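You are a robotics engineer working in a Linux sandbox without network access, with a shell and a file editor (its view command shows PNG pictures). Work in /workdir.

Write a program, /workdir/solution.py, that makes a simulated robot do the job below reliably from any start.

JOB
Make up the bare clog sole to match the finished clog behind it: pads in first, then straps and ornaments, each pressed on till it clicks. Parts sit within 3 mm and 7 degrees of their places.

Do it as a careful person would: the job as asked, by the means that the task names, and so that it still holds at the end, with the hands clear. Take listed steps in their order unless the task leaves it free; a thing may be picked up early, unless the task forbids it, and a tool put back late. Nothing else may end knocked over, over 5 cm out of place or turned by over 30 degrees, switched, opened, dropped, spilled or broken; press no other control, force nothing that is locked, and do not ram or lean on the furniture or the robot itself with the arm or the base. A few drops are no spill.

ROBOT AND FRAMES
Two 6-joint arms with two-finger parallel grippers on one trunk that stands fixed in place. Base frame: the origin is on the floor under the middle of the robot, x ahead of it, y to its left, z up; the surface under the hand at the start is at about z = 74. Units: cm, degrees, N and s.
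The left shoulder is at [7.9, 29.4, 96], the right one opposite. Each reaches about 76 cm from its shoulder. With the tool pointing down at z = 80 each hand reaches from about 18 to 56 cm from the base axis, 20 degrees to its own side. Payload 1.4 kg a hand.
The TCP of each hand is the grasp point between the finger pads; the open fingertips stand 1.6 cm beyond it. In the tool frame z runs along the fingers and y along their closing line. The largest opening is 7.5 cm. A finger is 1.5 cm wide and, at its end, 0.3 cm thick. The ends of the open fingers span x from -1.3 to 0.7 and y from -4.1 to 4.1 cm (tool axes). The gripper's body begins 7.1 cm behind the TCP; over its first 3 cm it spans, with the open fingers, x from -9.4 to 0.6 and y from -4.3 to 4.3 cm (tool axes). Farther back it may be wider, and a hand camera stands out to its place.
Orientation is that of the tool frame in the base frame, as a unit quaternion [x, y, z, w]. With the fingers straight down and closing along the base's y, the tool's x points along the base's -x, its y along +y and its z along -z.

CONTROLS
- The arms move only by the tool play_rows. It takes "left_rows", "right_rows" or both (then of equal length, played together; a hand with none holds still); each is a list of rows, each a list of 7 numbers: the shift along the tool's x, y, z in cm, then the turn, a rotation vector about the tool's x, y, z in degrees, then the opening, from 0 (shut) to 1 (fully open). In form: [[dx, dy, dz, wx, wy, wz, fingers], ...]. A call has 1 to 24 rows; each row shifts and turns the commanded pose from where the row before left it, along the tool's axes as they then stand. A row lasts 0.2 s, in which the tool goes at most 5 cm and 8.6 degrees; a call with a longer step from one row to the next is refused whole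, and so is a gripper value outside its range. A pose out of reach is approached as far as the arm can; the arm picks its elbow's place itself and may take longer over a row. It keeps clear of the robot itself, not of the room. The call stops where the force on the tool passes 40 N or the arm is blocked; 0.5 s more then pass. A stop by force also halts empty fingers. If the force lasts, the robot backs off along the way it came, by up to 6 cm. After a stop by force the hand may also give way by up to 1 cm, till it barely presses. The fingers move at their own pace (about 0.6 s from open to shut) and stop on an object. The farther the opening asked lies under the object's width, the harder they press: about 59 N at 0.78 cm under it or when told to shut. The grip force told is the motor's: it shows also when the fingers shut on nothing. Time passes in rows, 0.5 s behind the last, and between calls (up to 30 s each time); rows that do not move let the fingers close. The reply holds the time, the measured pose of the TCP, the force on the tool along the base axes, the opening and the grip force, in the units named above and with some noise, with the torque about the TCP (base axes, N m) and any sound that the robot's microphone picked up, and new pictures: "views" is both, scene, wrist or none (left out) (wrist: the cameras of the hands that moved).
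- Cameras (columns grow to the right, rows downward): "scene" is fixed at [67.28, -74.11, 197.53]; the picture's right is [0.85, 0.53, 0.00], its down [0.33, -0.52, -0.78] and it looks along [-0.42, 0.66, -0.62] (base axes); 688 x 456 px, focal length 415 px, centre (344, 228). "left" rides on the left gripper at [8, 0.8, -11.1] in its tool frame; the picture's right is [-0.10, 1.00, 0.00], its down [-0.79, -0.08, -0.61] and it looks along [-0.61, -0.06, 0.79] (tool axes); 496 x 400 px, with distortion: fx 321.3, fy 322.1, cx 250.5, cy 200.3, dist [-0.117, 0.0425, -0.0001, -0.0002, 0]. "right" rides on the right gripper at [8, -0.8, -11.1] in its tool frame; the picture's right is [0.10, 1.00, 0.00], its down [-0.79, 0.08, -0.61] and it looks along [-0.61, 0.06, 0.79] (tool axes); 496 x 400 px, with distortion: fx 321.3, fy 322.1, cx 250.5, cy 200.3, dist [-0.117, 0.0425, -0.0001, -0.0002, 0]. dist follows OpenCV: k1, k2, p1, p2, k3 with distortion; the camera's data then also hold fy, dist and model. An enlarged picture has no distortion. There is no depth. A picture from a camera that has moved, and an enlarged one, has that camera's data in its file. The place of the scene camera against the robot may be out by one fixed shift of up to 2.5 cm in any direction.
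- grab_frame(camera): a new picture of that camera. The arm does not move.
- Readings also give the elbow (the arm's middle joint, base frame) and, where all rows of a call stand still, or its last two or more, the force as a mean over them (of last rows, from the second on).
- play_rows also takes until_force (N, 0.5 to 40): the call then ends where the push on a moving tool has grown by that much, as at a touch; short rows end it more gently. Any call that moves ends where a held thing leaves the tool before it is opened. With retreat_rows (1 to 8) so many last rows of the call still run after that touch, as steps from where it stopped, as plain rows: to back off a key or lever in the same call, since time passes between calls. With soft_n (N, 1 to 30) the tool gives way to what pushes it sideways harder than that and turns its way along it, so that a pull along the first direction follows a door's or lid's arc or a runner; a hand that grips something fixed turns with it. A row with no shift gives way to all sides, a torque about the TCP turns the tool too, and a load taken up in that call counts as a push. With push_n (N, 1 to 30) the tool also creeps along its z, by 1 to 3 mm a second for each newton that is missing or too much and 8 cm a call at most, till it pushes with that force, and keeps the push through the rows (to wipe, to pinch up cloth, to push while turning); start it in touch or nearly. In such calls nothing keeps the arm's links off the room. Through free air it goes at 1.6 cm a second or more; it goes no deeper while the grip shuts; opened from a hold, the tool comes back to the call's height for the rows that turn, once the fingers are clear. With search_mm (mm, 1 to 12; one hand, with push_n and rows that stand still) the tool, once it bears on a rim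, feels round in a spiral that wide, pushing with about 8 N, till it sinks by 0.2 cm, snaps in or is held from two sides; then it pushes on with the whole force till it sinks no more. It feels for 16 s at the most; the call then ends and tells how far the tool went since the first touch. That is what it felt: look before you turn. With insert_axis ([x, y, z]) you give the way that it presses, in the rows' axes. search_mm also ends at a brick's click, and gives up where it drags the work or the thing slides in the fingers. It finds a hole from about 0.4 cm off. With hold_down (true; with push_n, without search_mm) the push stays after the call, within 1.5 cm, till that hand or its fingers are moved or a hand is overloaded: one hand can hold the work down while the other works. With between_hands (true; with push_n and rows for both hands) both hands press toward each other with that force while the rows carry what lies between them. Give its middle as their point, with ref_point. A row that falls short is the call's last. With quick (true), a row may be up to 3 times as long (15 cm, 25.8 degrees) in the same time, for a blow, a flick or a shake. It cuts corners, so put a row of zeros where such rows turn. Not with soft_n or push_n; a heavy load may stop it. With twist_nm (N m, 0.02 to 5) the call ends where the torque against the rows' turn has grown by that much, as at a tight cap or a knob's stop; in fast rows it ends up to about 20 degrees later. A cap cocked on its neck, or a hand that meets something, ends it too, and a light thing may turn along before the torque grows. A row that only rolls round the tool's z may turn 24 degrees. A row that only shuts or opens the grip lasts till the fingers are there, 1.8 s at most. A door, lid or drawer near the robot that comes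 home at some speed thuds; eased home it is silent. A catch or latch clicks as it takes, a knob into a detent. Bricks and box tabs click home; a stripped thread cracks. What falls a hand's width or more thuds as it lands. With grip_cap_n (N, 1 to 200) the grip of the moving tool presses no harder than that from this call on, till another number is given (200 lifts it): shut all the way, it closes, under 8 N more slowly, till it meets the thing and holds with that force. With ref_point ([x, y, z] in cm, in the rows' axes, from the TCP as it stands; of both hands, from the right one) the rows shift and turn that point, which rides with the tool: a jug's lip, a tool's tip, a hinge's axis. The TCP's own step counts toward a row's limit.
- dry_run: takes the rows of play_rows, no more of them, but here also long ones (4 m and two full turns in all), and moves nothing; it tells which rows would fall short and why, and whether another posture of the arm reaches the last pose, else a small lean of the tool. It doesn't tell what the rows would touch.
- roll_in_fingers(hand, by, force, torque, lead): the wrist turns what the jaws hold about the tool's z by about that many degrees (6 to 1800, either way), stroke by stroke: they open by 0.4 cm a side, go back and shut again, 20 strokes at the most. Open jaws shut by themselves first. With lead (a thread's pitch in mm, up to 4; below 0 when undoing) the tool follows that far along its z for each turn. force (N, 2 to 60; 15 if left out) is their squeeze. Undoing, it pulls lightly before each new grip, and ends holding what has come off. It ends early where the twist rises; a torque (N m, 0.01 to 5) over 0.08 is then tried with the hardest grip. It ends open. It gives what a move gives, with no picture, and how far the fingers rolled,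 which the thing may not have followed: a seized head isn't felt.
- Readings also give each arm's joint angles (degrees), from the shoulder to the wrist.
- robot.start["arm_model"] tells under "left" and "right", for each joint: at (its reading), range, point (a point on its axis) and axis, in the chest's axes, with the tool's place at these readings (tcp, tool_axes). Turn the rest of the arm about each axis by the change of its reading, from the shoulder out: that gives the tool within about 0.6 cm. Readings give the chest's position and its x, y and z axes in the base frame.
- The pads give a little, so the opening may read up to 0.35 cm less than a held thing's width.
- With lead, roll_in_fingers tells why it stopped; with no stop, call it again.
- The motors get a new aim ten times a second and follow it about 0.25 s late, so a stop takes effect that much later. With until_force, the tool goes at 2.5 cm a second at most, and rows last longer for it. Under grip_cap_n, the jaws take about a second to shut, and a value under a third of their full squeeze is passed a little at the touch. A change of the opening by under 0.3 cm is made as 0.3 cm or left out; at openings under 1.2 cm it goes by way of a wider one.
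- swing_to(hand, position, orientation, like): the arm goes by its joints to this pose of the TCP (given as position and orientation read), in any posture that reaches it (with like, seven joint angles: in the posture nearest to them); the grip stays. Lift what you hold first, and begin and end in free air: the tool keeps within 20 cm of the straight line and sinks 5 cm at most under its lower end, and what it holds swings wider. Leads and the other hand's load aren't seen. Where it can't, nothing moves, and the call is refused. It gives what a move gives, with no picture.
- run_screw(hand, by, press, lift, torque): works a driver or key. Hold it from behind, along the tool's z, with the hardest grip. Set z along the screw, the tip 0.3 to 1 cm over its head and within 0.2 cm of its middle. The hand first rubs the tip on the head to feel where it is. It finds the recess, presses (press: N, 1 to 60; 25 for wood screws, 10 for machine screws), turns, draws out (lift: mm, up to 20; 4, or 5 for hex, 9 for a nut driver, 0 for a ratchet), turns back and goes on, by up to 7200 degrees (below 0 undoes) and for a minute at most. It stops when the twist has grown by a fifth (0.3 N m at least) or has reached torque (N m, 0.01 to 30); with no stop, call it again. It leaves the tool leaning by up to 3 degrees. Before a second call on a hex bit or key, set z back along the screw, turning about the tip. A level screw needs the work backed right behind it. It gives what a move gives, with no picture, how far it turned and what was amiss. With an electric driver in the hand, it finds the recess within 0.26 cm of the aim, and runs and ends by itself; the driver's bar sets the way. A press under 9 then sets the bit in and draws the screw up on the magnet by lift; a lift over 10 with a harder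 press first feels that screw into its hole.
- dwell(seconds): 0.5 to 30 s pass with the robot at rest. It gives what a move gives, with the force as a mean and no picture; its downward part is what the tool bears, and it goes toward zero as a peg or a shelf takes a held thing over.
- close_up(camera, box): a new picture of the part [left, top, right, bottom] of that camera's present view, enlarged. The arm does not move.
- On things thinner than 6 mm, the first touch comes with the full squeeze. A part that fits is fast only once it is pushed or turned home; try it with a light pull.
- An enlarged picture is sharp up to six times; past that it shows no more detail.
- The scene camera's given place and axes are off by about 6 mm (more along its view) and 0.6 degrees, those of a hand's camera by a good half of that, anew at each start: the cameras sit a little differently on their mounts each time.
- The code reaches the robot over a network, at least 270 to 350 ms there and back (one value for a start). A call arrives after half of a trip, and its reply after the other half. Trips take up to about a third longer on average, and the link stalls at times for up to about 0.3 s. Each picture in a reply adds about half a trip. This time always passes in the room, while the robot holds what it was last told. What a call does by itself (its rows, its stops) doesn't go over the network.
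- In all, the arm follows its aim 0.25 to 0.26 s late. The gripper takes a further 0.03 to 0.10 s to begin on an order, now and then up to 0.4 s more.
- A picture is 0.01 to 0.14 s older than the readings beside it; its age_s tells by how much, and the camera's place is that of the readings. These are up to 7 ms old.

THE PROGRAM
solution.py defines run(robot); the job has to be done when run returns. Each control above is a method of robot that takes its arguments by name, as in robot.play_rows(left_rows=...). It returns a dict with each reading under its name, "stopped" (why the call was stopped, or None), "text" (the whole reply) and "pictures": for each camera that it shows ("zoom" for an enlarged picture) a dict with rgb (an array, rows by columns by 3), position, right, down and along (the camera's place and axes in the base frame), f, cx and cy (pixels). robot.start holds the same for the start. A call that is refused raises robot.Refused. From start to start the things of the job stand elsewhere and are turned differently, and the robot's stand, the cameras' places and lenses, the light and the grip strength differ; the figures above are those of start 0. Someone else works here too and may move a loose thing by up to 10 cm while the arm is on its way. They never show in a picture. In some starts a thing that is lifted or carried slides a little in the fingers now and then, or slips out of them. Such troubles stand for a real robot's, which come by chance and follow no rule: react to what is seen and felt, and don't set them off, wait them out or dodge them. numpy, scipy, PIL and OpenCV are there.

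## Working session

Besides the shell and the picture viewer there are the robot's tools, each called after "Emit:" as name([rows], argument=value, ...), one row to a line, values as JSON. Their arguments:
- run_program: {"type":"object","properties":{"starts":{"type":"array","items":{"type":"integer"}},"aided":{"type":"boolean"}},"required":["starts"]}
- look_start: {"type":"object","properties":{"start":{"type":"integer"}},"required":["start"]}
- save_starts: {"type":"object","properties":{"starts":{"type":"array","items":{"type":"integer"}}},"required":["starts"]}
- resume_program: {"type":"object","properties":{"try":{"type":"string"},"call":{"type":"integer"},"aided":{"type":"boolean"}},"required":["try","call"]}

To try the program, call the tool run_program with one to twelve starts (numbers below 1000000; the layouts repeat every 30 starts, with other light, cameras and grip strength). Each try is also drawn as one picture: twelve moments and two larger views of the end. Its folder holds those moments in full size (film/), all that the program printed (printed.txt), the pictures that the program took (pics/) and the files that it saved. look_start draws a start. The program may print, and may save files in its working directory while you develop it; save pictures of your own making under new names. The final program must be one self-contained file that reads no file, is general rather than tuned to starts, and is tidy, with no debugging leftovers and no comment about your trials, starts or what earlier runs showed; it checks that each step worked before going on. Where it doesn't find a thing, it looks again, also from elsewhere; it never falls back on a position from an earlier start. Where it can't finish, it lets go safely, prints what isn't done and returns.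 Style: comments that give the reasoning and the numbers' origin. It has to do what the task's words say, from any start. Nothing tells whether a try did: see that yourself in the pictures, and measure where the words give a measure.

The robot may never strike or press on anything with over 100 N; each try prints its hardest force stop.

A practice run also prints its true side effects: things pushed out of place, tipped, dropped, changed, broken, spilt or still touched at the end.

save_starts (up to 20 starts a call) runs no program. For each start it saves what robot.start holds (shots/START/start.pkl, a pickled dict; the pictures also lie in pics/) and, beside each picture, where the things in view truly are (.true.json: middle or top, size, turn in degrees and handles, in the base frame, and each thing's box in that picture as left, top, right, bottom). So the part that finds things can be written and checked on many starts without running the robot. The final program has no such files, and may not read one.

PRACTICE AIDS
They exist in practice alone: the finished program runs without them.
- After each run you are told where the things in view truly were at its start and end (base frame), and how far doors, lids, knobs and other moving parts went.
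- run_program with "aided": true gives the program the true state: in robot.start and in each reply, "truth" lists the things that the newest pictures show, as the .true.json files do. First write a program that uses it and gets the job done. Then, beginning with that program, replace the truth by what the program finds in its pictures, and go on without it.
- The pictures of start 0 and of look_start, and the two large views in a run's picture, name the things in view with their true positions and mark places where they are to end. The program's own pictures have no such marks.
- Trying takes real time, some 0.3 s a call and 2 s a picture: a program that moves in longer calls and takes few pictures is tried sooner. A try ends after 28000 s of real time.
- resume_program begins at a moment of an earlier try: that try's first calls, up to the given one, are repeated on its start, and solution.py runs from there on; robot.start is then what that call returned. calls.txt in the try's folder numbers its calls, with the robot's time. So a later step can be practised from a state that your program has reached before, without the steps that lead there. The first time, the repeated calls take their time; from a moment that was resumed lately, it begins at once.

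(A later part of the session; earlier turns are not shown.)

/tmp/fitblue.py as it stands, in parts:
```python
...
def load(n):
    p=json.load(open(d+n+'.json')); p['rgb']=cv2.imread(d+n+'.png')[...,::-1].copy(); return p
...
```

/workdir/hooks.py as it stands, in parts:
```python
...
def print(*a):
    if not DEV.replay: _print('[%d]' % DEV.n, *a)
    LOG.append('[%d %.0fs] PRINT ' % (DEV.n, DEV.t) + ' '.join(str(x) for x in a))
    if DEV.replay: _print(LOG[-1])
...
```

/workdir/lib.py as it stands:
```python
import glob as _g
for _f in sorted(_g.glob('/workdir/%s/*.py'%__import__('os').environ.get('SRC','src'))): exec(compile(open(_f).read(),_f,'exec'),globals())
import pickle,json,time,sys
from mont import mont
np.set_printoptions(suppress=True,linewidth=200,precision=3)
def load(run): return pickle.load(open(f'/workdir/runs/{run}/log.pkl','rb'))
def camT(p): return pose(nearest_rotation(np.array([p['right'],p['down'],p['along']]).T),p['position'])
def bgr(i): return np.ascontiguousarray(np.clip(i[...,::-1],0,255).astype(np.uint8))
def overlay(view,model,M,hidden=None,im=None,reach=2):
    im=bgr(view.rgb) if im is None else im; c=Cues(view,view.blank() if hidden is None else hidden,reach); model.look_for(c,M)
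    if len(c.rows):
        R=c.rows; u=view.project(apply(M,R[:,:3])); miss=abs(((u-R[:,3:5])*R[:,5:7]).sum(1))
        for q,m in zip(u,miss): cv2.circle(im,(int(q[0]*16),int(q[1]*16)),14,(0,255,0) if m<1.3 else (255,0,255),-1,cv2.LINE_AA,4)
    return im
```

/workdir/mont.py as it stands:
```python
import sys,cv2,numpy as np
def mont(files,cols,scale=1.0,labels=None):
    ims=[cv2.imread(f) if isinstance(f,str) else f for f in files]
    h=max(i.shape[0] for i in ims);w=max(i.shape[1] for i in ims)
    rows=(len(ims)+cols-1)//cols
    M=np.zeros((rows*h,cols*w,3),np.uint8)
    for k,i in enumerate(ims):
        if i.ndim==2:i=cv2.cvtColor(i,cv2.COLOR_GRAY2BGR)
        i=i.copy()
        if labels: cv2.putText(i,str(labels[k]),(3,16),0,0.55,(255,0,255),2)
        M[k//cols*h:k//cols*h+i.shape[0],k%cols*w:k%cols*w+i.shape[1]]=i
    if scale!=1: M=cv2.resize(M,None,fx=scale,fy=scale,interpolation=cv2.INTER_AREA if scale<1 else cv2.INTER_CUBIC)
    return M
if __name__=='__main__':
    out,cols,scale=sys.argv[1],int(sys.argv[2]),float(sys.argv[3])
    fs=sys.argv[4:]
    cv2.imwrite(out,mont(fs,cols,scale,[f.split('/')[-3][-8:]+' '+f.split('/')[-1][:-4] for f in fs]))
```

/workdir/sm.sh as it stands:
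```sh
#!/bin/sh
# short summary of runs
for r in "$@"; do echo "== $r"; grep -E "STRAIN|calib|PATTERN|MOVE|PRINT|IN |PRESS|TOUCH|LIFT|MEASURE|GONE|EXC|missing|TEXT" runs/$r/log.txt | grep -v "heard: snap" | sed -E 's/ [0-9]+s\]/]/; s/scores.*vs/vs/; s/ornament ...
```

```bash
cd /workdir && cat src/g_survey.py
```

```text
# ----------------------------------------------------------------------------- getting about and looking


class Survey:
    """Moves the hands through free air, and finds out with their cameras where everything is."""

    # Spots to look at, each seen with about 15 cm around it: first the middle of the mat, then its margins.
    SPOTS = [(44, 12), (30, 8), (58, 10), (56, 34), (42, 36), (28, 34), (28, -12), (42, -12), (56, -12),
             (68, -10), (56, -28), (40, -30), (24, -26), (20, 0), (20, 22), (24, 46), (42, 50), (60, 48),
             (70, 36), (68, 22), (66, 2)]

    def __init__(self, robot):
        self.arms = Arm(robot, "left"), Arm(robot, "right")
        self.bench = Bench()
        self.busy = list(self.arms)      # the arms that aren't parked
        self.sole_in_doubt, self.vain_searches = True, 0

    def gaps(self, arm, q, opening=None):
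        """How far the hand and its load would be from the known things, and above the ceiling."""
        balls = Fingers(max(arm.opening, opening or 0, arm.gap)).balls
        if arm.part:
            balls = np.vstack([balls, moved_balls(arm.held, part_balls(arm.part))])
        balls = moved_balls(arm.tool(q), balls)
        return self.bench.clearance(balls, arm.part), (balls[:, 2] - balls[:, 3]).min() - self.bench.ceiling

    def way_up(self, arm, q, opening=None):
        """Angles that lead from these to above the ceiling.

        Backing out along the fingers keeps their place in the camera's view; where something is in the
        way of that, the hand goes straight up. Rather than stretch the elbow, it raises the shoulder.
        """
        path = [q]
        while len(path) < 20:
            q = path[-1]
            tool, (gap, over) = arm.tool(q), self.gaps(arm, q, opening)
            if over > 1 and gap > 1.5:
                break
            ways = [arm.solve(goal, q, 1.0) for goal in (tool @ shift(z=-2), shift(z=2) @ tool)]
            ways = [way for way in ways if way is not None and arm.bend(way) > min(arm.bend(q), 30)]
            ways.append(q - (0, 2.5, 0, 0, 0, 0))
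            path.append(max(ways, key=lambda way: min(self.gaps(arm, way, opening)[0], 1.5)))
        return path

    def go(self, arm, path, opening=None):
        arm.follow(path, opening)
        if arm.stopped:
            raise Setback("the arm was stopped on its way")

    def travel(self, arm, goal, opening=None):
        """Rise and go to these angles by the joints, with the shoulder raised as far as is needed to clear all."""
        rise = self.way_up(arm, arm.q)
        if len(rise) > 1:
            self.go(arm, rise[1:])
        routes = [(arm.q - up, goal - up) for up in np.outer((0, 3, 6, 10, 15, 22), (0, 1, 0, 0, 0, 0))]
        # Close to the shoulder there is no room to raise it: there the hand goes round, 32 cm out and 22 up.
        routes += [(np.r_[arm.q[0], 10, 90, 80, 90, roll], np.r_[goal[0], 10, 90, 80, 90, goal[5]])
                   for roll in (arm.q[5], goal[5])]
        best = (-np.inf, None)
        for route in routes:
            path = []
            for a, b in zip((arm.q, *route), (*route, goal)):
                way = difference(arm.tool(b), arm.tool(a))
                count = int(np.ceil(max(np.linalg.norm(way[:3]) / 3, np.abs(b - a).max() / 6.5)))
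                path += [a + (b - a) * (i + 1) / count for i in range(count)]
            room = min(min(np.subtract(self.gaps(arm, q, opening), (1, 0))) - 5 * (not arm.allows(q, 0))
                       for q in path + [goal])
            best = max(best, (room, path), key=lambda option: option[0])
            if room > 0:
                break
        self.go(arm, best[1] + [goal], opening)

    def use(self, arm):
        """Only one arm is over the work at a time; the other waits beside its shoulder, 22 cm up."""
        for other in self.busy:
            if other is not arm:
                self.travel(other, other.solve(shift(26, 1.37 * other.points[0, 1], BENCH_Z + 23) @ DOWN))
        self.busy = [arm] if arm else []

    def look(self, arm, point, distance, yaw=0, tilt=0, roll=0):
        """A picture with the point a little above the fingertips, from as near the wished angles as can be."""
        for _, more, lean_more, scale in sorted((abs(a) / 2 + abs(b) + 60 * abs(c - 1), a, b, c) for a in (0, -25, 25)
                                                for b in range(-24, 57, 8) for c in (1, 0.85, 1.2, 1.45)):
            tool = turn(z=arm.bearing(point)) @ turn(y=-tilt - lean_more) @ turn(x=roll) @ turn(z=yaw + more) @ DOWN
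            tool = shift(*(point - apply(tool @ arm.mount, scale * distance * unit(np.array([0, -0.3, 1]))))) @ tool
            q = arm.solve(tool)
            if q is not None and tilt + lean_more < 45 and min(self.gaps(arm, q)) > 2:
                self.use(arm)
                self.travel(arm, q, None if arm.part else 0.5)
                shot = arm.shoot()
                self.bench.note_mat(shot)
                return shot
        return None

    def look_at(self, point, distance, yaw=0):
        """As look, with the nearer arm if it can."""
        for arm in sorted(self.arms, key=lambda arm: np.linalg.norm(arm.points[0] - point) - 8 * (arm in self.busy)):
            shot = self.look(arm, point, distance, yaw)
            if shot:
                return shot
        return None

    def shots(self, spots, z=BENCH_Z):
        """Pictures of these spots. After each search in vain they are taken from another side."""
        distance, yaw = ((32, 0), (27, 45), (27, -45))[self.vain_searches % 3]
        for spot in spots:
            shot = self.look_at(np.array([*spot, z]), distance, yaw)
            if shot:
                yield shot

    def not_found(self, name):
        self.vain_searches += 1
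        return Setback(f"{name} is nowhere to be seen")

    def find_sole(self):
        sole = self.bench.sole
        spots = ([] if sole.pose is None else [sole.pose[:2, 3]]) + self.SPOTS
        for shot in self.shots(spots, BENCH_Z + SOLE_HEIGHT):
            fit = search_sole(sole, shot)
            if fit:
                self.sole_in_doubt = False
                return sole.put(fit.place)
        raise self.not_found("the sole")

    def calibrate(self):
        """Show each camera its own fingers and the sole from seven sides."""
        sole, sightings, finger_fits = self.bench.sole, [], []
        for arm in sorted(self.arms, key=lambda arm: arm not in self.busy):
            for yaw, tilt, roll, distance in ((0, 0, 0, 28), (50, 10, 0, 28), (75, 25, 12, 28), (10, 30, 20, 36),
                                              (-10, 30, -20, 28), (-75, 20, -12, 28), (-45, 0, 0, 34)):
                shot = self.look(arm, sole.pose[:3, 3], distance, yaw, tilt, roll)
                fit = shot and fit_near(sole, shot, sole.pose, (2, 1.5, 3, 4), (24, 16, 10, 6, 4, 3, 2))
                if shot and fit.score < 0.8:
                    fit = search_sole(sole, shot)
                if fit:
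                    sightings.append((shot, fit))
                    sole.put(fit.place)
            finger_fits += [(arm, fit) for fit in self.see_fingers(arm)]
        if min(sum(shot.arm is arm for shot, _ in sightings) for arm in self.arms) < 4 or len(finger_fits) < 2:
            raise Setback("too few of the pictures could be made out")
        place, miss = calibrate(self.arms, sightings, finger_fits)
        sole.put(place)
        if miss > 0.6:      # the wrist's sag, which changes with its posture, leaves up to 0.4
            raise Setback("the pictures don't agree")
        return True

    def see_fingers(self, arm):
        """Fits of the fingers' outline. Wide open, their distance apart also tells how far away they are."""
        arm.set_fingers(FULL_OPENING)
        shot = arm.shoot()
        tool, spread = inv(arm.mount), (0.4, 0.4, 0.4, 0.3, 0.3, 0.3)
        fit = Fit(shot.fingers, [(shot.view, shot.view.blank(), np.eye(4))], tool, tool, spread, (14, 10, 6, 4, 3, 2))
        if fit.score < 0.6:
            return []
        zoom = arm.zoom(shot, arm.tool()[:3, 3], 11)
        return [Fit(zoom.fingers, [(zoom.view, zoom.view.blank(), np.eye(4))], tool, tool, spread, (4, 3, 2), fit.pose)]

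    def close_up(self, shot, part, place):
        points = part.solid.points
        return shot.arm.zoom(shot, apply(place, points.mean(0)), 1.6 * np.ptp(points, axis=0).max() + 3)

    def confirm(self, part, shot, place):
        """Refit a likely part in an enlarged picture; gives its pose if it fits well, and better than the other pad."""
        zoom, others = self.close_up(shot, part, place), self.bench.in_front(part, place, shot)
        rivals = [pad for pad in self.bench.pads if isinstance(part, Pad) and pad is not part and not pad.seated]
        fits = [fit_part(kind, zoom, place, (0.5, 0.2, 1, 10), (12, 8, 5, 3, 2), others) for kind in [part] + rivals]
        return fits[0].place if fits[0].merit > 0.45 and fits[0].merit >= max(fit.merit for fit in fits) else None

    def find_pattern(self, clog):
        """Find the finished clog behind the sole, by way of its red or its blue strap."""
        x, y = self.bench.sole.pose[:2, 3]
        top = BENCH_Z + RISER[2] + SOLE_HEIGHT
        for shot in self.shots([(max(x + 18, 60) + a, y + b) for a in (0, 8, -8) for b in (0, -12, 12)], top):
            guesses = [fit.place @ turn(z=spin) @ inv(strap.seat) for strap in clog.parts[-2:] for spin in (0, 180)
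                       for fit in search_part(strap, shot, top - strap.depth)[:1] if lean(fit.place) < 45]
            fits = [fit_near(clog, shot, guess, (1, 0.3, 1, 6), (12, 8, 6, 4, 3, 2)) for guess in guesses]
            fit = max(fits, key=lambda fit: fit.count, default=None)
            if fit and fit.score > 0.45 and fit.count > 50:
                return clog.put(fit.place)
        raise self.not_found("the finished clog")

    def read_pattern(self):
        """Read off which strap of the finished clog carries the flower, and how that is turned."""
        bench = self.bench
        pads, straps, (*_, flower) = make_parts()
        clog, half = Sole(pads + straps), np.array(RISER) / 2
        for part in clog.parts:
            part.seated = part.done = True
        self.find_pattern(clog)
        bench.pattern = [Block(clog.pose, (-half[0], -half[1], -RISER[2] - SOLE_HEIGHT), (half[0], half[1], 0)),
                         Block(clog.pose, (-0.5, -4.5, 0), (10.2, 4.5, 6.4))]
        bench.ceiling = BENCH_Z + CLOG_HEIGHT
        for distance, yaw in ((24, 0), (30, 30), (30, -30), (38, 0)):
            crown = apply(straps[1].pose, (0, 0, straps[1].height + 1))
            shot = self.look_at(crown, distance, yaw)
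            if shot:
                clog.put(fit_near(clog, shot, clog.pose, (1, 0.5, 1, 3), (14, 10, 6, 4, 3, 2)).place)
                zoom = shot.arm.zoom(shot, crown, 13)
                fits = [(fit_part(flower, zoom, strap.pose @ shift(z=strap.height) @ turn(z=spin), (0.5, 0.4, 1, 15),
                                  (20, 12, 8, 5, 3, 2)), i)
                        for i, strap in enumerate(straps) for spin in (0, 15, 30, 45)]
                fit, chosen = max(fits, key=lambda pair: pair[0].merit)
                if fit.merit > 0.4 and fit.shown > 0.9:
                    break
        else:
            raise Setback("the finished clog's ornaments can't be made out")
        *brass, flower = bench.ornaments
        for i, strap in enumerate(bench.straps):
            ornament = flower if i == chosen else brass.pop()
            ornament.strap, ornament.seat = strap, strap.seat @ shift(z=strap.height + 0.06)
        # From this far the turn reads to about 3 degrees, so the nearest round angle is taken.
        flower.seat = flower.seat @ turn(z=round(wrap(heading(inv(clog.pose) @ fit.place), 60), -1))
        return True

    def missing(self):
        held = [arm.part for arm in self.arms]
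        bench = self.bench      # the big parts come first, since they carry brass too
        return [part for part in bench.straps + bench.pads + bench.ornaments if part.pose is None and part not in held]

    def scan(self, shot):
        """Look in a picture for the parts whose place isn't known."""
        bench, sole = self.bench, self.bench.sole
        for part in self.missing():
            fits = search_part(part, shot, BENCH_Z, bench.known())[:3]
            if part.handled:
                floor = sole.pose[2, 3] - isinstance(part, Pad) * part.depth / 2
                higher = search_part(part, shot, floor, bench.known(sole))
                fits = [fit for fit in higher if sole.bears(fit.place)][:2] + fits
            for fit in fits:
                part.pose = self.confirm(part, shot, fit.place)
                if part.pose is not None:
                    break

    def has_gone(self, thing, colour, shot):
        """Whether a picture shows the place of a thing, but hardly any of its colour there or within 8 pixels."""
        seen = inv(shot.camera) @ thing.pose
        points = apply(seen, thing.solid.points)
        if points[:, 2].min() < 6 or shot.view.holds(shot.view.project(points)).mean() < 0.7:
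            return False
        drawn = thing.solid.paint(shot.view, seen, shot.view.blank())
        shown = drawn & (1 - shot.hidden(self.bench.in_front(thing, thing.pose, shot)))
        near = cv2.dilate(shown, np.ones((17, 17))) & (likeness(colour, shot.view.rgb) > 0.5)
        return shown.sum() > 0.6 * drawn.sum() and near.sum() < 0.15 * shown.sum()

    def update(self, shot):
        """Someone may have moved things: forget those that a picture shows to be gone, and look for them in it."""
        for part in self.bench.loose():
            if part.pose is not None and self.has_gone(part, part.colour, shot):
                part.lose(part.pose[:3, 3])
        self.scan(shot)

    def find_parts(self, wanted):
        """Look for the missing parts, first where they were last. Only `wanted` has to be found."""
        spots = [part.last for part in self.missing() if part.last is not None]
        shots = self.shots(spots + self.SPOTS * (wanted.pose is None))
        while self.missing() and (shot := next(shots, None)):
            self.scan(shot)
        for part in self.missing():
            part.last = None
        if wanted.pose is None:
            raise self.not_found("it")
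```

```bash
cd /workdir && cat t62.py; python3 t62.py 048_start247 430 456
```

```text
import pickle,sys,numpy as np
np.set_printoptions(suppress=True,linewidth=200,precision=2)
R=pickle.load(open('runs/%s/replies.pkl'%sys.argv[1],'rb'))
for i in range(int(sys.argv[2]),int(sys.argv[3])+1):
    nm,kw,d=R[i]
    side='left' if 'left_rows' in kw or kw.get('camera')=='left' else 'right'
    rows=kw.get(side+'_rows')
    print(i,nm,d.get('time_s'),side,'rows',None if rows is None else len(rows), '' if rows is None else np.sum(rows,0)[:6], d.get(side+'_position'), d.get(side+'_joint angles'), d.get(side+'_wrist_force'))
430 play_rows 679.5 left rows 1 [-0.03  0.15  0.03 -0.28 -0.07  0.24] [44.31, 11.45, 76.96] [38.1, 47.4, 0.0, 92.5, 43.0, 136.1, 101.5] [-2.4, 2.4, 1.0]
431 play_rows 681.1 left rows 4 [-0.08 -0.17 -0.21  0.36  0.01 -0.31] [44.35, 11.33, 77.07] [38.1, 47.4, 0.0, 92.2, 43.3, 136.1, 101.6] [-1.8, 1.9, 0.6]
432 play_rows 682.2 left rows 1 [ 0.13  0.12  0.14 -0.1  -0.03  0.04] [44.36, 11.34, 77.03] [38.1, 47.4, 0.0, 92.2, 43.2, 136.1, 101.6] [-3.5, 2.8, 1.3]
433 play_rows 683.3 left rows 1 [ 0.08  0.09  0.09 -0.07 -0.03  0.01] [44.34, 11.24, 77.03] [38.2, 47.4, 0.0, 92.2, 43.1, 136.1, 101.7] [1.1, -1.1, 1.1]
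434 play_rows 684.3 left rows 1 [ 0.06  0.09  0.07 -0.07 -0.05  0.05] [44.39, 11.29, 77.01] [38.1, 47.5, 0.0, 92.2, 43.0, 136.1, 101.6] [0.0, -0.5, 1.1]
435 play_rows 685.3 left rows 1 [ 0.04  0.1   0.05 -0.1  -0.05  0.08] [44.25, 11.39, 76.9] [38.2, 47.5, 0.0, 92.5, 43.0, 136.1, 101.6] [1.5, -0.9, 1.1]
436 play_rows 687.0 left rows 4 [-0.18 -0.34 -0.28  0.4   0.09 -0.33] [44.23, 11.4, 76.91] [38.2, 47.4, 0.0, 92.5, 43.0, 136.1, 101.6] [-1.4, 2.0, 0.4]
437 play_rows 689.1 left rows 5 [ 0.  0.  0. -0. -0. -0.] [44.24, 11.39, 76.91] [38.2, 47.4, 0.0, 92.5, 43.0, 136.1, 101.6] [-0.5, 0.5, 1.2]
438 play_rows 690.6 left rows 3 [-2.51 -0.96 -2.55  1.22 -0.37 -1.24] [44.64, 11.05, 79.65] [38.3, 44.3, 0.0, 91.1, 46.6, 136.3, 101.8] [1.7, -1.9, -1.9]
439 play_rows 691.8 left rows 2 [ 0.  0.  0.  0. -0. -0.] [44.65, 11.04, 79.64] [38.3, 44.3, 0.0, 91.0, 46.6, 136.3, 101.8] [0.9, -1.6, -1.4]
440 close_up None left rows None  None None None
441 play_rows 695.1 left rows 8 [ -0.27  -0.49 -11.43  -0.45   1.81   0.35] [40.31, 4.82, 87.96] [48.1, 42.6, 0.0, 73.7, 75.9, 134.1, 115.2] [0.7, 0.4, -1.1]
442 play_rows 700.1 left rows 20 [-7.69  4.41  3.35  4.   70.19 41.27] [43.67, 11.63, 85.85] [13.6, 59.1, 0.0, 52.8, 82.4, 67.0, 38.3] [1.9, -0.5, 0.0]
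443 play_rows 701.3 left rows 2 [ 0.  0.  0.  0. -0. -0.] [43.66, 11.63, 85.83] [13.6, 59.2, 0.0, 52.8, 82.4, 67.0, 38.3] [-1.8, -0.4, -0.7]
444 play_rows 702.7 left rows 8 [-0.75  1.97  8.3  -6.4   8.76 -4.54] [41.62, 11.91, 84.47] [13.9, 59.6, 0.0, 57.0, 82.8, 66.9, 38.4] [-6.2, 2.0, -0.3]
445 play_rows 703.8 left rows 3 [ 1.13 -0.12 -1.88 -0.11  0.14 -0.08] [41.65, 11.87, 84.55] [13.9, 59.6, 0.0, 56.9, 82.9, 66.9, 38.7] [1.3, 0.1, -1.6]
446 play_rows 704.9 left rows 3 [ 1.13 -0.12 -1.88 -0.11  0.14 -0.08] [41.32, 11.99, 85.23] [13.8, 58.0, 0.0, 58.3, 83.1, 66.9, 38.7] [4.0, -1.4, -1.5]
447 play_rows 706.0 left rows 3 [ 1.14 -0.11 -1.88 -0.11  0.14 -0.08] [41.26, 11.96, 86.05] [13.9, 56.6, 0.0, 58.9, 83.2, 66.9, 38.9] [5.5, -0.9, -2.5]
448 play_rows 707.0 left rows 3 [ 1.12 -0.13 -1.88 -0.11  0.14 -0.08] [41.1, 11.99, 86.86] [13.9, 55.0, 0.0, 59.8, 83.3, 66.9, 39.0] [4.4, -1.1, -1.6]
449 play_rows 710.9 left rows 15 [ -8.32  -3.93  -8.56  -9.58 -41.58  56.71] [49.43, 9.86, 96.11] [24.7, 45.2, 0.0, 45.2, 73.1, 89.9, 1.9] [7.6, -2.8, 2.9]
450 play_rows 712.2 left rows 2 [ 0.  0.  0. -0.  0.  0.] [49.42, 9.85, 96.07] [24.7, 45.2, 0.0, 45.3, 73.1, 89.9, 1.9] [3.1, -0.8, 1.0]
451 play_rows 717.0 left rows 17 [ 12.74   1.6   -0.11  16.19 -30.57  33.79] [41.56, 18.98, 88.82] [6.4, 4.3, 0.0, 131.7, 6.6, 55.8, -41.5] [3.8, -0.9, 0.0]
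452 play_rows 718.3 left rows 2 [0. 0. 0. 0. 0. 0.] [41.57, 19.03, 88.81] [6.4, 4.3, 0.0, 131.7, 6.6, 55.8, -41.5] [1.4, -0.1, 0.2]
453 play_rows 721.0 left rows 8 [ 0.2  -1.04 12.29  0.08 -0.04 -0.92] [45.78, 11.11, 80.49] [17.9, 28.0, 0.0, 125.5, -16.1, 62.3, -30.9] [-0.5, 1.1, 0.2]
454 play_rows 722.2 left rows 2 [0. 0. 0. 0. 0. 0.] [45.79, 11.11, 80.49] [17.9, 28.0, 0.0, 125.5, -16.2, 62.3, -30.9] [-0.8, 1.0, 0.6]
455 play_rows 723.7 left rows 2 [ 1.92  0.32  1.04 -0.36  0.48 -0.8 ] [46.14, 11.28, 78.91] [17.6, 31.2, 0.0, 125.6, -19.8, 62.4, -30.8] [-1.8, 0.3, 1.2]
456 play_rows 724.7 left rows 1 [ 0.1   0.    0.09 -0.04  0.01  0.03] [46.15, 11.39, 78.73] [17.5, 31.5, 0.0, 125.6, -19.9, 62.4, -30.8] [-0.7, -0.2, 0.7]
```

```bash
cd /workdir && ./sm.sh 048_start245 048_start242 048_start251 | grep -v MEASURE
```

```text
== 048_start245
[38] calib miss 0.19 n 14 scores [0.99, 1.0, 1.0, 1.0, 0.98, 0.93, 0.97, 0.99, 0.99, 0.98, 0.97, 1.0, 1.0, 1.0] fing [0.92, 0.91] 
[43] PATTERN [58.49 5.84 80.97] -90.5 [('bra', 'blu', 0.0), ('bra', 'yel', 0.0), ('flo', 'red', -30.0)]
[65] MOVE long pad [ 30.19 -16.02] lean 1 right tilt 1 width 4.0 home
[106] IN long pad True steps 11
[122] TOUCH left tilt 0 q [47.32 43.21 82.39 54.65 89.74 1.56]
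[135] PRESS [6, 8, 10, 13, 17, 19, 22, 4] no click 
[147] TOUCH left tilt 0 q [43.63 40.94 86.65 52.71 89.63 2.35]
[161] PRESS [7, 9, 11, 14, 17, 20, 23, 4] no click 
[169] MOVE round pad [ 39.63 -16.71] lean 0 right tilt 16 width 4.2 home
[206] IN round pad True steps 5
[226] TOUCH left tilt 0 q [ 28.11 30.24 104.53 45.46 89.89 2.26]
[241] PRESS [7, 10, 12, 16, 19, 20, 23, 1] no click 
[249] MOVE yellow strap [37.75 29.99] lean 91 left tilt 1 width 0.4 carry to [32. 32.] lean 90
[277] MOVE yellow strap [31.97 31.94] lean 90 right tilt 46 width 0.4 carry to [ 32. -12.] lean 6
[285] PRINT The yellow strap: it was not where it had been seen.
[293] MOVE yellow strap [34.17 41.58] lean 90 left tilt 46 width 0.4 carry to [32. 40.] lean 6
[316] PRINT The yellow strap: a straight move is out of reach.
[320] MOVE yellow strap [32.86 41.15] lean 0 left tilt 0 width 2.0 home
[322] GONE yellow strap
[324] PRINT The yellow strap: it was not where it had been seen.
[326] MOVE yellow strap [27.67 30.34] lean 90 left tilt 0 width 0.4 carry to [36. 28.] lean 90
[355] MOVE yellow strap [36.03 28.02] lean 90 right tilt 46 width 0.4 carry to [ 36. -12.] lean 6
[378] PRINT The yellow strap: the way down is no longer free.
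[401] MOVE yellow strap [ 35.98 -11.89] lean 90 right tilt 46 width 0.4 carry to [ 32. -12.] lean 6
[431] MOVE yellow strap [ 32.03 -12.04] lean 0 right tilt 0 width 2.0 home
[461] IN yellow strap True steps 10
[470] PRESS [7, 9, 11, 15, 16, 1] CLICK 
[473] MOVE red strap [41.25 34.47] lean 0 left tilt 0 width 2.0 home
[506] IN red strap True steps 12
[514] PRESS [6, 9, 11, 14, 2] CLICK 
[517] MOVE blue strap [22.03 26.79] lean 0 left tilt 8 width 2.0 home
[557] IN blue strap True steps 19
[566] PRESS [7, 9, 11, 14, 1] CLICK 
[576] MOVE brass [22.82 -8.31] lean 0 left tilt 0 width 1.7 home
[622] IN brass True steps 11
[628] PRESS [5, 8, 12, 2] CLICK 
[638] MOVE flower [ 24.32 -16.12] lean 0 right tilt 0 width 2.7 home
[673] IN flower True steps 6
[677] PRESS [4, 1] CLICK 
[687] MOVE brass [21.29 4.7 ] lean 0 left tilt 23 width 1.7 home
[729] IN brass True steps 12
[733] PRESS [6, 9, 2] CLICK 
[743] PRINT The clog is made up.
== 048_start242
[38] calib miss 0.10 n 14 scores [1.0, 1.0, 1.0, 1.0, 1.0, 1.0, 0.99, 0.86, 0.98, 0.97, 0.96, 1.0, 0.99, 1.0] fing [0.86, 0.94] 
[47] PATTERN [67.99 16.09 81.4 ] -92.1 [('bra', 'blu', 0.0), ('bra', 'yel', 0.0), ('flo', 'red', -30.0)]
[65] MOVE long pad [40.38 -3.53] lean 1 left tilt 1 width 4.0 home
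[101] IN long pad True steps 6
[117] TOUCH left tilt 8 q [ 28.11 61.56 47.42 63.73 91.31 -36.86]
[132] PRESS [5, 11, 10, 15, 17, 20, 24, 4] no click 
[140] MOVE round pad [47.23 -5.85] lean 1 left tilt 23 width 5.0 home
[205] STRAIN 3.0 load 3.8 
[208] PRESS [6, 10, 1] no click 
[209] IN round pad True steps 36
[225] TOUCH left tilt 8 q [ 8.99 55.96 57.7 59.23 90.7 4.59]
[244] PRESS [6, 10, 11, 15, 17, 20, 24, 4] no click 
[252] MOVE yellow strap [53.37 31.94] lean 90 left tilt 0 width 0.4 carry to [40. 24.] lean 90
[283] MOVE yellow strap [40.01 24.08] lean 90 right tilt 46 width 0.4 carry to [32. 0.] lean 6
[315] MOVE yellow strap [31.98 0.08] lean 0 left tilt 16 width 2.0 home
[352] IN yellow strap True steps 9
[363] PRESS [6, 8, 14, 15, 16, 2] CLICK 
[366] MOVE red strap [44.18 41.2 ] lean 90 left tilt 0 width 0.4 carry to [32. 24.] lean 90
[397] MOVE red strap [31.93 23.92] lean 90 right tilt 46 width 0.4 carry to [40. -0.] lean 6
[415] PRINT The red strap: it is out of reach.
[442] MOVE red strap [44.27 -7.81] lean 90 right tilt 46 width 0.4 carry to [40. -8.] lean 6
[457] PRINT The red strap: it is out of reach.
[484] MOVE red strap [44.28 -8.05] lean 90 left tilt 46 width 0.4 carry to [32. -4.] lean 6
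[514] MOVE red strap [32.24 -4.21] lean 0 left tilt 16 width 2.0 home
[541] IN red strap True steps 6
[550] PRESS [5, 10, 13, 2] CLICK 
[553] MOVE blue strap [35.01 36.27] lean 1 left tilt 8 width 2.0 home
[584] IN blue strap True steps 11
[592] PRESS [7, 7, 11, 13, 1] CLICK 
[602] MOVE brass [ 29.99 -11.52] lean 0 left tilt 16 width 1.7 home
[648] IN brass True steps 10
[654] PRESS [6, 6, 12, 2] CLICK 
[664] MOVE flower [39.27 5.81] lean 0 left tilt 0 width 2.7 home
[708] IN flower True steps 11
[712] PRESS [7, 3] CLICK 
[722] MOVE brass [41.04 15.66] lean 0 left tilt 0 width 1.7 home
[764] IN brass True steps 13
[769] PRESS [6, 7, 1] CLICK 
[780] PRINT The clog is made up.
== 048_start251
[38] calib miss 0.13 n 14 scores [1.0, 1.0, 1.0, 0.99, 0.99, 0.98, 0.99, 0.99, 1.0, 0.98, 0.98, 1.0, 1.0, 1.0] fing [0.91, 0.94] 
[44] PATTERN [68. 10.92 81.5 ] -92.1 [('bra', 'blu', 0.0), ('bra', 'yel', 0.0), ('flo', 'red', -30.0)]
[87] MOVE long pad [42.77 -8.84] lean 1 right tilt 15 width 4.0 home
[121] IN long pad True steps 6
[141] TOUCH left tilt 1 q [34.31 56.6 57.17 65.49 89.26 -0.93]
[157] PRESS [6, 10, 12, 15, 18, 21, 24, 4] no click 
[165] MOVE round pad [55.55 2.51] lean 0 left tilt 23 width 5.0 home
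[218] IN round pad True steps 12
[233] TOUCH left tilt 0 q [16.74 38.34 90.97 49.76 89.5 -1.18]
[249] PRESS [7, 9, 12, 14, 19, 22, 23, 3] no click 
[257] MOVE yellow strap [56.87 25. ] lean 90 left tilt 46 width 0.4 carry to [48. 32.01] lean 6
[291] MOVE yellow strap [48.07 31.91] lean 0 left tilt 0 width 2.0 home
[321] IN yellow strap True steps 9
[330] PRESS [4, 7, 10, 14, 18, 2] CLICK 
[333] MOVE red strap [62.02 35.3 ] lean 1 left tilt 23 width 2.0 home
[365] IN red strap True steps 10
[375] PRESS [6, 11, 13, 15, 18, 1] CLICK 
[378] MOVE blue strap [40.33 26.77] lean 1 left tilt 1 width 2.0 home
[410] IN blue strap True steps 9
[423] PRESS [7, 9, 13, 16, 18, 20, 2] CLICK 
[433] MOVE brass [28.01 11.86] lean 0 left tilt 0 width 1.7 home
[467] IN brass True steps 6
[474] PRESS [4, 8, 1] CLICK 
[484] MOVE flower [ 31.66 -13.03] lean 1 left tilt 1 width 2.7 home
[489] PRINT The flower : it was not where it had been seen.
[502] MOVE flower [33.58 -7.99] lean 0 left tilt 0 width 2.7 home
[526] PRINT The flower : it is out of reach.
[548] MOVE flower [32.02 11.95] lean 0 left tilt 0 width 2.7 home
[586] IN flower True steps 10
[590] PRESS [7, 0] CLICK 
[599] MOVE brass [ 42.87 -17.16] lean 0 right tilt 23 width 1.7 home
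[647] IN brass True steps 17
[651] PRESS [6, 10, 2] CLICK 
[661] PRINT The clog is made up.
```

```bash
cd /workdir && python3 - <<'E'
import pickle,numpy as np
R=pickle.load(open('runs/048_start247/replies.pkl','rb'))
print(R[0][0], R[0][2].get('arm_model',{}).get('left',{}).get('range'))
for i in range(441,450):
    print(i, R[i][2].get('text','')[:700].replace('\n',' | '))
    print()
E
cat replay.py | head -60
```

```text
start [[-148.0, 173.0], [-88.0, 118.0], [0.0, 0.0], [2.0, 175.0], [-88.0, 88.0], [2.0, 178.0], [-118.0, 118.0]]
441 time_s: 695.1 | left_position: [40.31, 4.82, 87.96] | left_orientation: [-0.476, 0.79, 0.151, 0.355] | left_wrist_force: [0.7, 0.4, -1.1] | left_wrist_torque: [0.02, -0.01, -0.04] | left_grip_width: 0.33 | left_finger_force: 57.2 | left_joint angles: [48.1, 42.6, 0.0, 73.7, 75.9, 134.1, 115.2] | left_elbow: [19.3, 15.2, 115.39] | right_position: [26.01, -40.18, 97.29] | right_orientation: [0.034, 0.999, 0.011, 0.002] | right_wrist_force: [-0.6, 0.4, 0.4] | right_wrist_torque: [0.01, -0.03, -0.01] | right_grip_width: 5.64 | right_finger_force: 0.1 | right_joint angles: [-24.1, -1.2, 0.0, 107.4, 74.1, 88.7, -20.2] | right_elbow: [7.29, -30.61, 122.41] | left joints allow a turn about the tool's z of: [240.0, 0.0] | chest positio

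442 time_s: 700.1 | left_position: [43.67, 11.63, 85.85] | left_orientation: [-0.232, 0.944, -0.124, -0.197] | left_wrist_force: [1.9, -0.5, 0.0] | left_wrist_torque: [-0.05, -0.25, 0.03] | left_grip_width: 0.33 | left_finger_force: 56.6 | left_joint angles: [13.6, 59.1, 0.0, 52.8, 82.4, 67.0, 38.3] | left_elbow: [29.99, 24.19, 109.61] | right_position: [26.01, -40.18, 97.29] | right_orientation: [0.034, 0.999, 0.011, 0.002] | right_wrist_force: [0.2, 0.3, 0.0] | right_wrist_torque: [-0.01, 0.03, -0.01] | right_grip_width: 5.64 | right_finger_force: 0.1 | right_joint angles: [-24.1, -1.2, 0.0, 107.4, 74.1, 88.7, -20.2] | right_elbow: [7.29, -30.61, 122.41] | left joints allow a turn about the tool's z of: [10.0, -80.0] | chest pos

443 time_s: 701.3 | left_position: [43.66, 11.63, 85.83] | left_orientation: [-0.232, 0.944, -0.124, -0.197] | left_wrist_force: [-1.8, -0.4, -0.7] | left_mean force: [-2.07, -0.03, -1.08] | left_wrist_torque: [-0.02, -0.31, -0.02] | left_grip_width: 0.33 | left_finger_force: 56.9 | left_joint angles: [13.6, 59.2, 0.0, 52.8, 82.4, 67.0, 38.3] | left_elbow: [29.99, 24.21, 109.52] | right_position: [26.01, -40.18, 97.29] | right_orientation: [0.034, 0.999, 0.011, 0.002] | right_wrist_force: [-0.1, 0.0, 0.8] | right_mean force: [0.25, -0.11, 0.28] | right_wrist_torque: [0.04, 0.0, 0.01] | right_grip_width: 5.64 | right_finger_force: 0.0 | right_joint angles: [-24.1, -1.2, 0.0, 107.4, 74.1, 88.7, -20.2] | right_elbow: [7.29, -30.61, 1

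444 time_s: 702.7 | left_position: [41.62, 11.91, 84.47] | left_orientation: [-0.239, 0.936, -0.104, -0.236] | left_wrist_force: [-6.2, 2.0, -0.3] | left_wrist_torque: [-0.12, -0.41, 0.02] | left_grip_width: 0.33 | left_finger_force: 56.6 | left_joint angles: [13.9, 59.6, 0.0, 57.0, 82.8, 66.9, 38.4] | left_elbow: [30.08, 24.08, 109.3] | left hand out of reach, approached as far as the arm can: row 2 (row 2: joint 4 at its end (1 is at the shoulder); short by 0.7 cm and 3.0 degrees) | right_position: [26.01, -40.18, 97.29] | right_orientation: [0.034, 0.999, 0.011, 0.002] | right_wrist_force: [-0.6, 0.5, -0.6] | right_wrist_torque: [-0.01, 0.01, -0.01] | right_grip_width: 5.64 | right_finger_force: 0.1 | right_joint angles: [-

445 time_s: 703.8 | left_position: [41.65, 11.87, 84.55] | left_orientation: [-0.241, 0.936, -0.104, -0.236] | left_wrist_force: [1.3, 0.1, -1.6] | left_wrist_torque: [-0.06, -0.34, 0.01] | left_grip_width: 0.33 | left_finger_force: 57.0 | left_joint angles: [13.9, 59.6, 0.0, 56.9, 82.9, 66.9, 38.7] | left_elbow: [29.99, 24.08, 109.4] | left hand out of reach, approached as far as the arm can: row 1 (row 1: joint 4 at its end (1 is at the shoulder); short by 1.9 cm and 0.0 degrees) | right_position: [26.01, -40.18, 97.29] | right_orientation: [0.034, 0.999, 0.011, 0.002] | right_wrist_force: [0.9, -0.6, 0.3] | right_wrist_torque: [-0.03, -0.01, -0.01] | right_grip_width: 5.64 | right_finger_force: 0.0 | right_joint angles: [-2

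446 time_s: 704.9 | left_position: [41.32, 11.99, 85.23] | left_orientation: [-0.241, 0.936, -0.104, -0.236] | left_wrist_force: [4.0, -1.4, -1.5] | left_wrist_torque: [-0.09, -0.35, -0.09] | left_grip_width: 0.33 | left_finger_force: 57.6 | left_joint angles: [13.8, 58.0, 0.0, 58.3, 83.1, 66.9, 38.7] | left_elbow: [29.71, 24.21, 110.02] | left hand out of reach, approached as far as the arm can: row 1 (row 1: joint 4 at its end (1 is at the shoulder); short by 2.0 cm and 0.0 degrees) | right_position: [26.01, -40.18, 97.29] | right_orientation: [0.034, 0.999, 0.011, 0.002] | right_wrist_force: [0.4, -0.1, 0.2] | right_wrist_torque: [0.02, -0.01, -0.04] | right_grip_width: 5.64 | right_finger_force: 0.0 | right_joint angles: [

447 time_s: 706.0 | left_position: [41.26, 11.96, 86.05] | left_orientation: [-0.241, 0.937, -0.106, -0.231] | left_wrist_force: [5.5, -0.9, -2.5] | left_wrist_torque: [-0.02, -0.38, -0.06] | left_grip_width: 0.33 | left_finger_force: 56.7 | left_joint angles: [13.9, 56.6, 0.0, 58.9, 83.2, 66.9, 38.9] | left_elbow: [29.29, 24.2, 110.49] | left hand out of reach, approached as far as the arm can: row 1 (row 1: joint 4 at its end (1 is at the shoulder); short by 1.9 cm and 0.0 degrees) | right_position: [26.01, -40.18, 97.29] | right_orientation: [0.034, 0.999, 0.011, 0.002] | right_wrist_force: [0.1, 0.5, -0.4] | right_wrist_torque: [0.02, 0.03, 0.0] | right_grip_width: 5.64 | right_finger_force: 0.0 | right_joint angles: [-24.

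448 time_s: 707.0 | left_position: [41.1, 11.99, 86.86] | left_orientation: [-0.242, 0.937, -0.108, -0.227] | left_wrist_force: [4.4, -1.1, -1.6] | left_wrist_torque: [-0.05, -0.33, -0.08] | left_grip_width: 0.33 | left_finger_force: 57.6 | left_joint angles: [13.9, 55.0, 0.0, 59.8, 83.3, 66.9, 39.0] | left_elbow: [28.89, 24.29, 111.19] | left hand out of reach, approached as far as the arm can: row 1 (row 1: joint 4 at its end (1 is at the shoulder); short by 1.9 cm and 0.0 degrees) | right_position: [26.01, -40.18, 97.29] | right_orientation: [0.034, 0.999, 0.011, 0.002] | right_wrist_force: [-0.3, 0.9, 0.1] | right_wrist_torque: [0.0, 0.02, -0.01] | right_grip_width: 5.64 | right_finger_force: 0.1 | right_joint angles: [-24

449 time_s: 710.9 | left_position: [49.43, 9.86, 96.11] | left_orientation: [0.196, 0.97, -0.034, 0.14] | left_wrist_force: [7.6, -2.8, 2.9] | left_wrist_torque: [0.02, 0.05, 0.02] | left_grip_width: 0.33 | left_finger_force: 57.6 | left_joint angles: [24.7, 45.2, 0.0, 45.2, 73.1, 89.9, 1.9] | left_elbow: [24.81, 21.29, 114.6] | right_position: [26.01, -40.18, 97.3] | right_orientation: [0.034, 0.999, 0.011, 0.002] | right_wrist_force: [-0.7, -0.3, 0.9] | right_wrist_torque: [0.01, 0.01, -0.05] | right_grip_width: 5.64 | right_finger_force: 0.0 | right_joint angles: [-24.1, -1.2, 0.0, 107.4, 74.1, 88.7, -20.2] | right_elbow: [7.29, -30.61, 122.41] | left joints allow a turn about the tool's z of: [120.0, -120.0] | chest position: 

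"""python3 replay.py RUN  : run the current src offline on the recorded replies; import for DEV.fits / show()"""
exec(open('/workdir/lib.py').read())
for _f in('dev.py','hooks.py'): exec(compile(open('/workdir/'+_f).read(),_f,'exec'),globals())
class End(BaseException): pass
def dec(r): return {**r,'pictures':{k:{**p,'rgb':cv2.imdecode(p['rgb'],1)} for k,p in r['pictures'].items()}}
class Fake:
    class Refused(Exception): pass
    def __init__(s,run,upto): s.R=pickle.load(open(f'/workdir/runs/{run}/replies.pkl','rb')); s.start=dec(s.R[0][2]); s.i=0; s.upto=upto
    def __getattr__(s,name):
        def call(**kw):
            s.i+=1
            if s.i>=len(s.R) or s.i>s.upto: raise End
            if s.R[s.i][0]!=name: print('DIVERGED at',s.i,name,s.R[s.i][0]); raise End
            return dec(s.R[s.i][2])
        return call
def replay(r,upto=1e9):
    DEV.replay=True
    try: run(Fake(r,upto))
    except End: pass
def show(calls,out='v/a.png',cols=3,scale=1,best=True):
    ims=[];labs=[]
    for n in calls:
        F=[f for f in DEV.fits if f[0]==n]
        if not F:
            ims.append(bgr(list(DEV.replies[n][2]['pictures'].values())[0]['rgb']));labs.append(n);continue
        im=bgr(F[0][2].view.rgb); by={}
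        for f in F:
            k=id(f[1]) if best else id(f)
            if k not in by or f[3].count>=by[k][3].count*.9: by[k]=f
        for _,thing,shot,f,hid in by.values(): overlay(shot.view,thing,f.pose,hid,im)
        ims.append(im); labs.append('%d '%n+' '.join('%.2f'%f[3].score for f in by.values()))
    cv2.imwrite(out,mont(ims,cols,scale,labs))
if __name__=='__main__':
    calls=[int(c) for c in sys.argv[2:]]
    if calls:
        import io,contextlib
        with contextlib.redirect_stdout(io.StringIO()): replay(sys.argv[1],max(calls))
        show(calls)
    else: replay(sys.argv[1])
```

```bash
cd /workdir && cat lib.py | head -30; ls runs | wc -l; ls runs/*/replies.pkl | wc -l; cat t81.py | head -40
```

```text
import glob as _g
for _f in sorted(_g.glob('/workdir/%s/*.py'%__import__('os').environ.get('SRC','src'))): exec(compile(open(_f).read(),_f,'exec'),globals())
import pickle,json,time,sys
from mont import mont
np.set_printoptions(suppress=True,linewidth=200,precision=3)
def load(run): return pickle.load(open(f'/workdir/runs/{run}/log.pkl','rb'))
def camT(p): return pose(nearest_rotation(np.array([p['right'],p['down'],p['along']]).T),p['position'])
def bgr(i): return np.ascontiguousarray(np.clip(i[...,::-1],0,255).astype(np.uint8))
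def overlay(view,model,M,hidden=None,im=None,reach=2):
    im=bgr(view.rgb) if im is None else im; c=Cues(view,view.blank() if hidden is None else hidden,reach); model.look_for(c,M)
    if len(c.rows):
        R=c.rows; u=view.project(apply(M,R[:,:3])); miss=abs(((u-R[:,3:5])*R[:,5:7]).sum(1))
        for q,m in zip(u,miss): cv2.circle(im,(int(q[0]*16),int(q[1]*16)),14,(0,255,0) if m<1.3 else (255,0,255),-1,cv2.LINE_AA,4)
    return im
147
103
# lateral lead / force during feel_in of an episode
import pickle,sys,re,numpy as np
from scipy.spatial.transform import Rotation as Ro
np.set_printoptions(suppress=True,linewidth=200,precision=2)
run,a,b=sys.argv[1],int(sys.argv[2]),int(sys.argv[3]); ev=int(sys.argv[4]) if len(sys.argv)>4 else 1
R=pickle.load(open('runs/%s/replies.pkl'%run,'rb')); L=open('runs/%s/log.txt'%run).read().split('\n')
k=0
for l in L:
    m=re.match(r'\[(\d+) \d+s\] (.*)',l)
    if not m or not a<=int(m.group(1))<=b: continue
    n,t=int(m.group(1)),m.group(2).strip()
    if t.startswith('off'):
        k+=1
        if k%ev: continue
        i=n
        while R[i][0]!='play_rows': i-=1
        side='left' if 'left_rows' in R[i][1] else 'right'; d=R[i][2]
        print(n,re.sub(r' +',' ',t)[:22],'F',d[side+'_wrist_force'],'p',d[side+'_position'])
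    elif t.startswith(('PRESS','IN','PRINT','MOVE')): print(n,t[:100])
    elif t.startswith('held') and k%(3*ev)==0: print(n,'   held',t[t.find('vs truth'):][:30])
    elif t.startswith('sole') and k%(3*ev)==0: print(n,'   ',t[:30],t[t.find('vs truth'):][:30])
```

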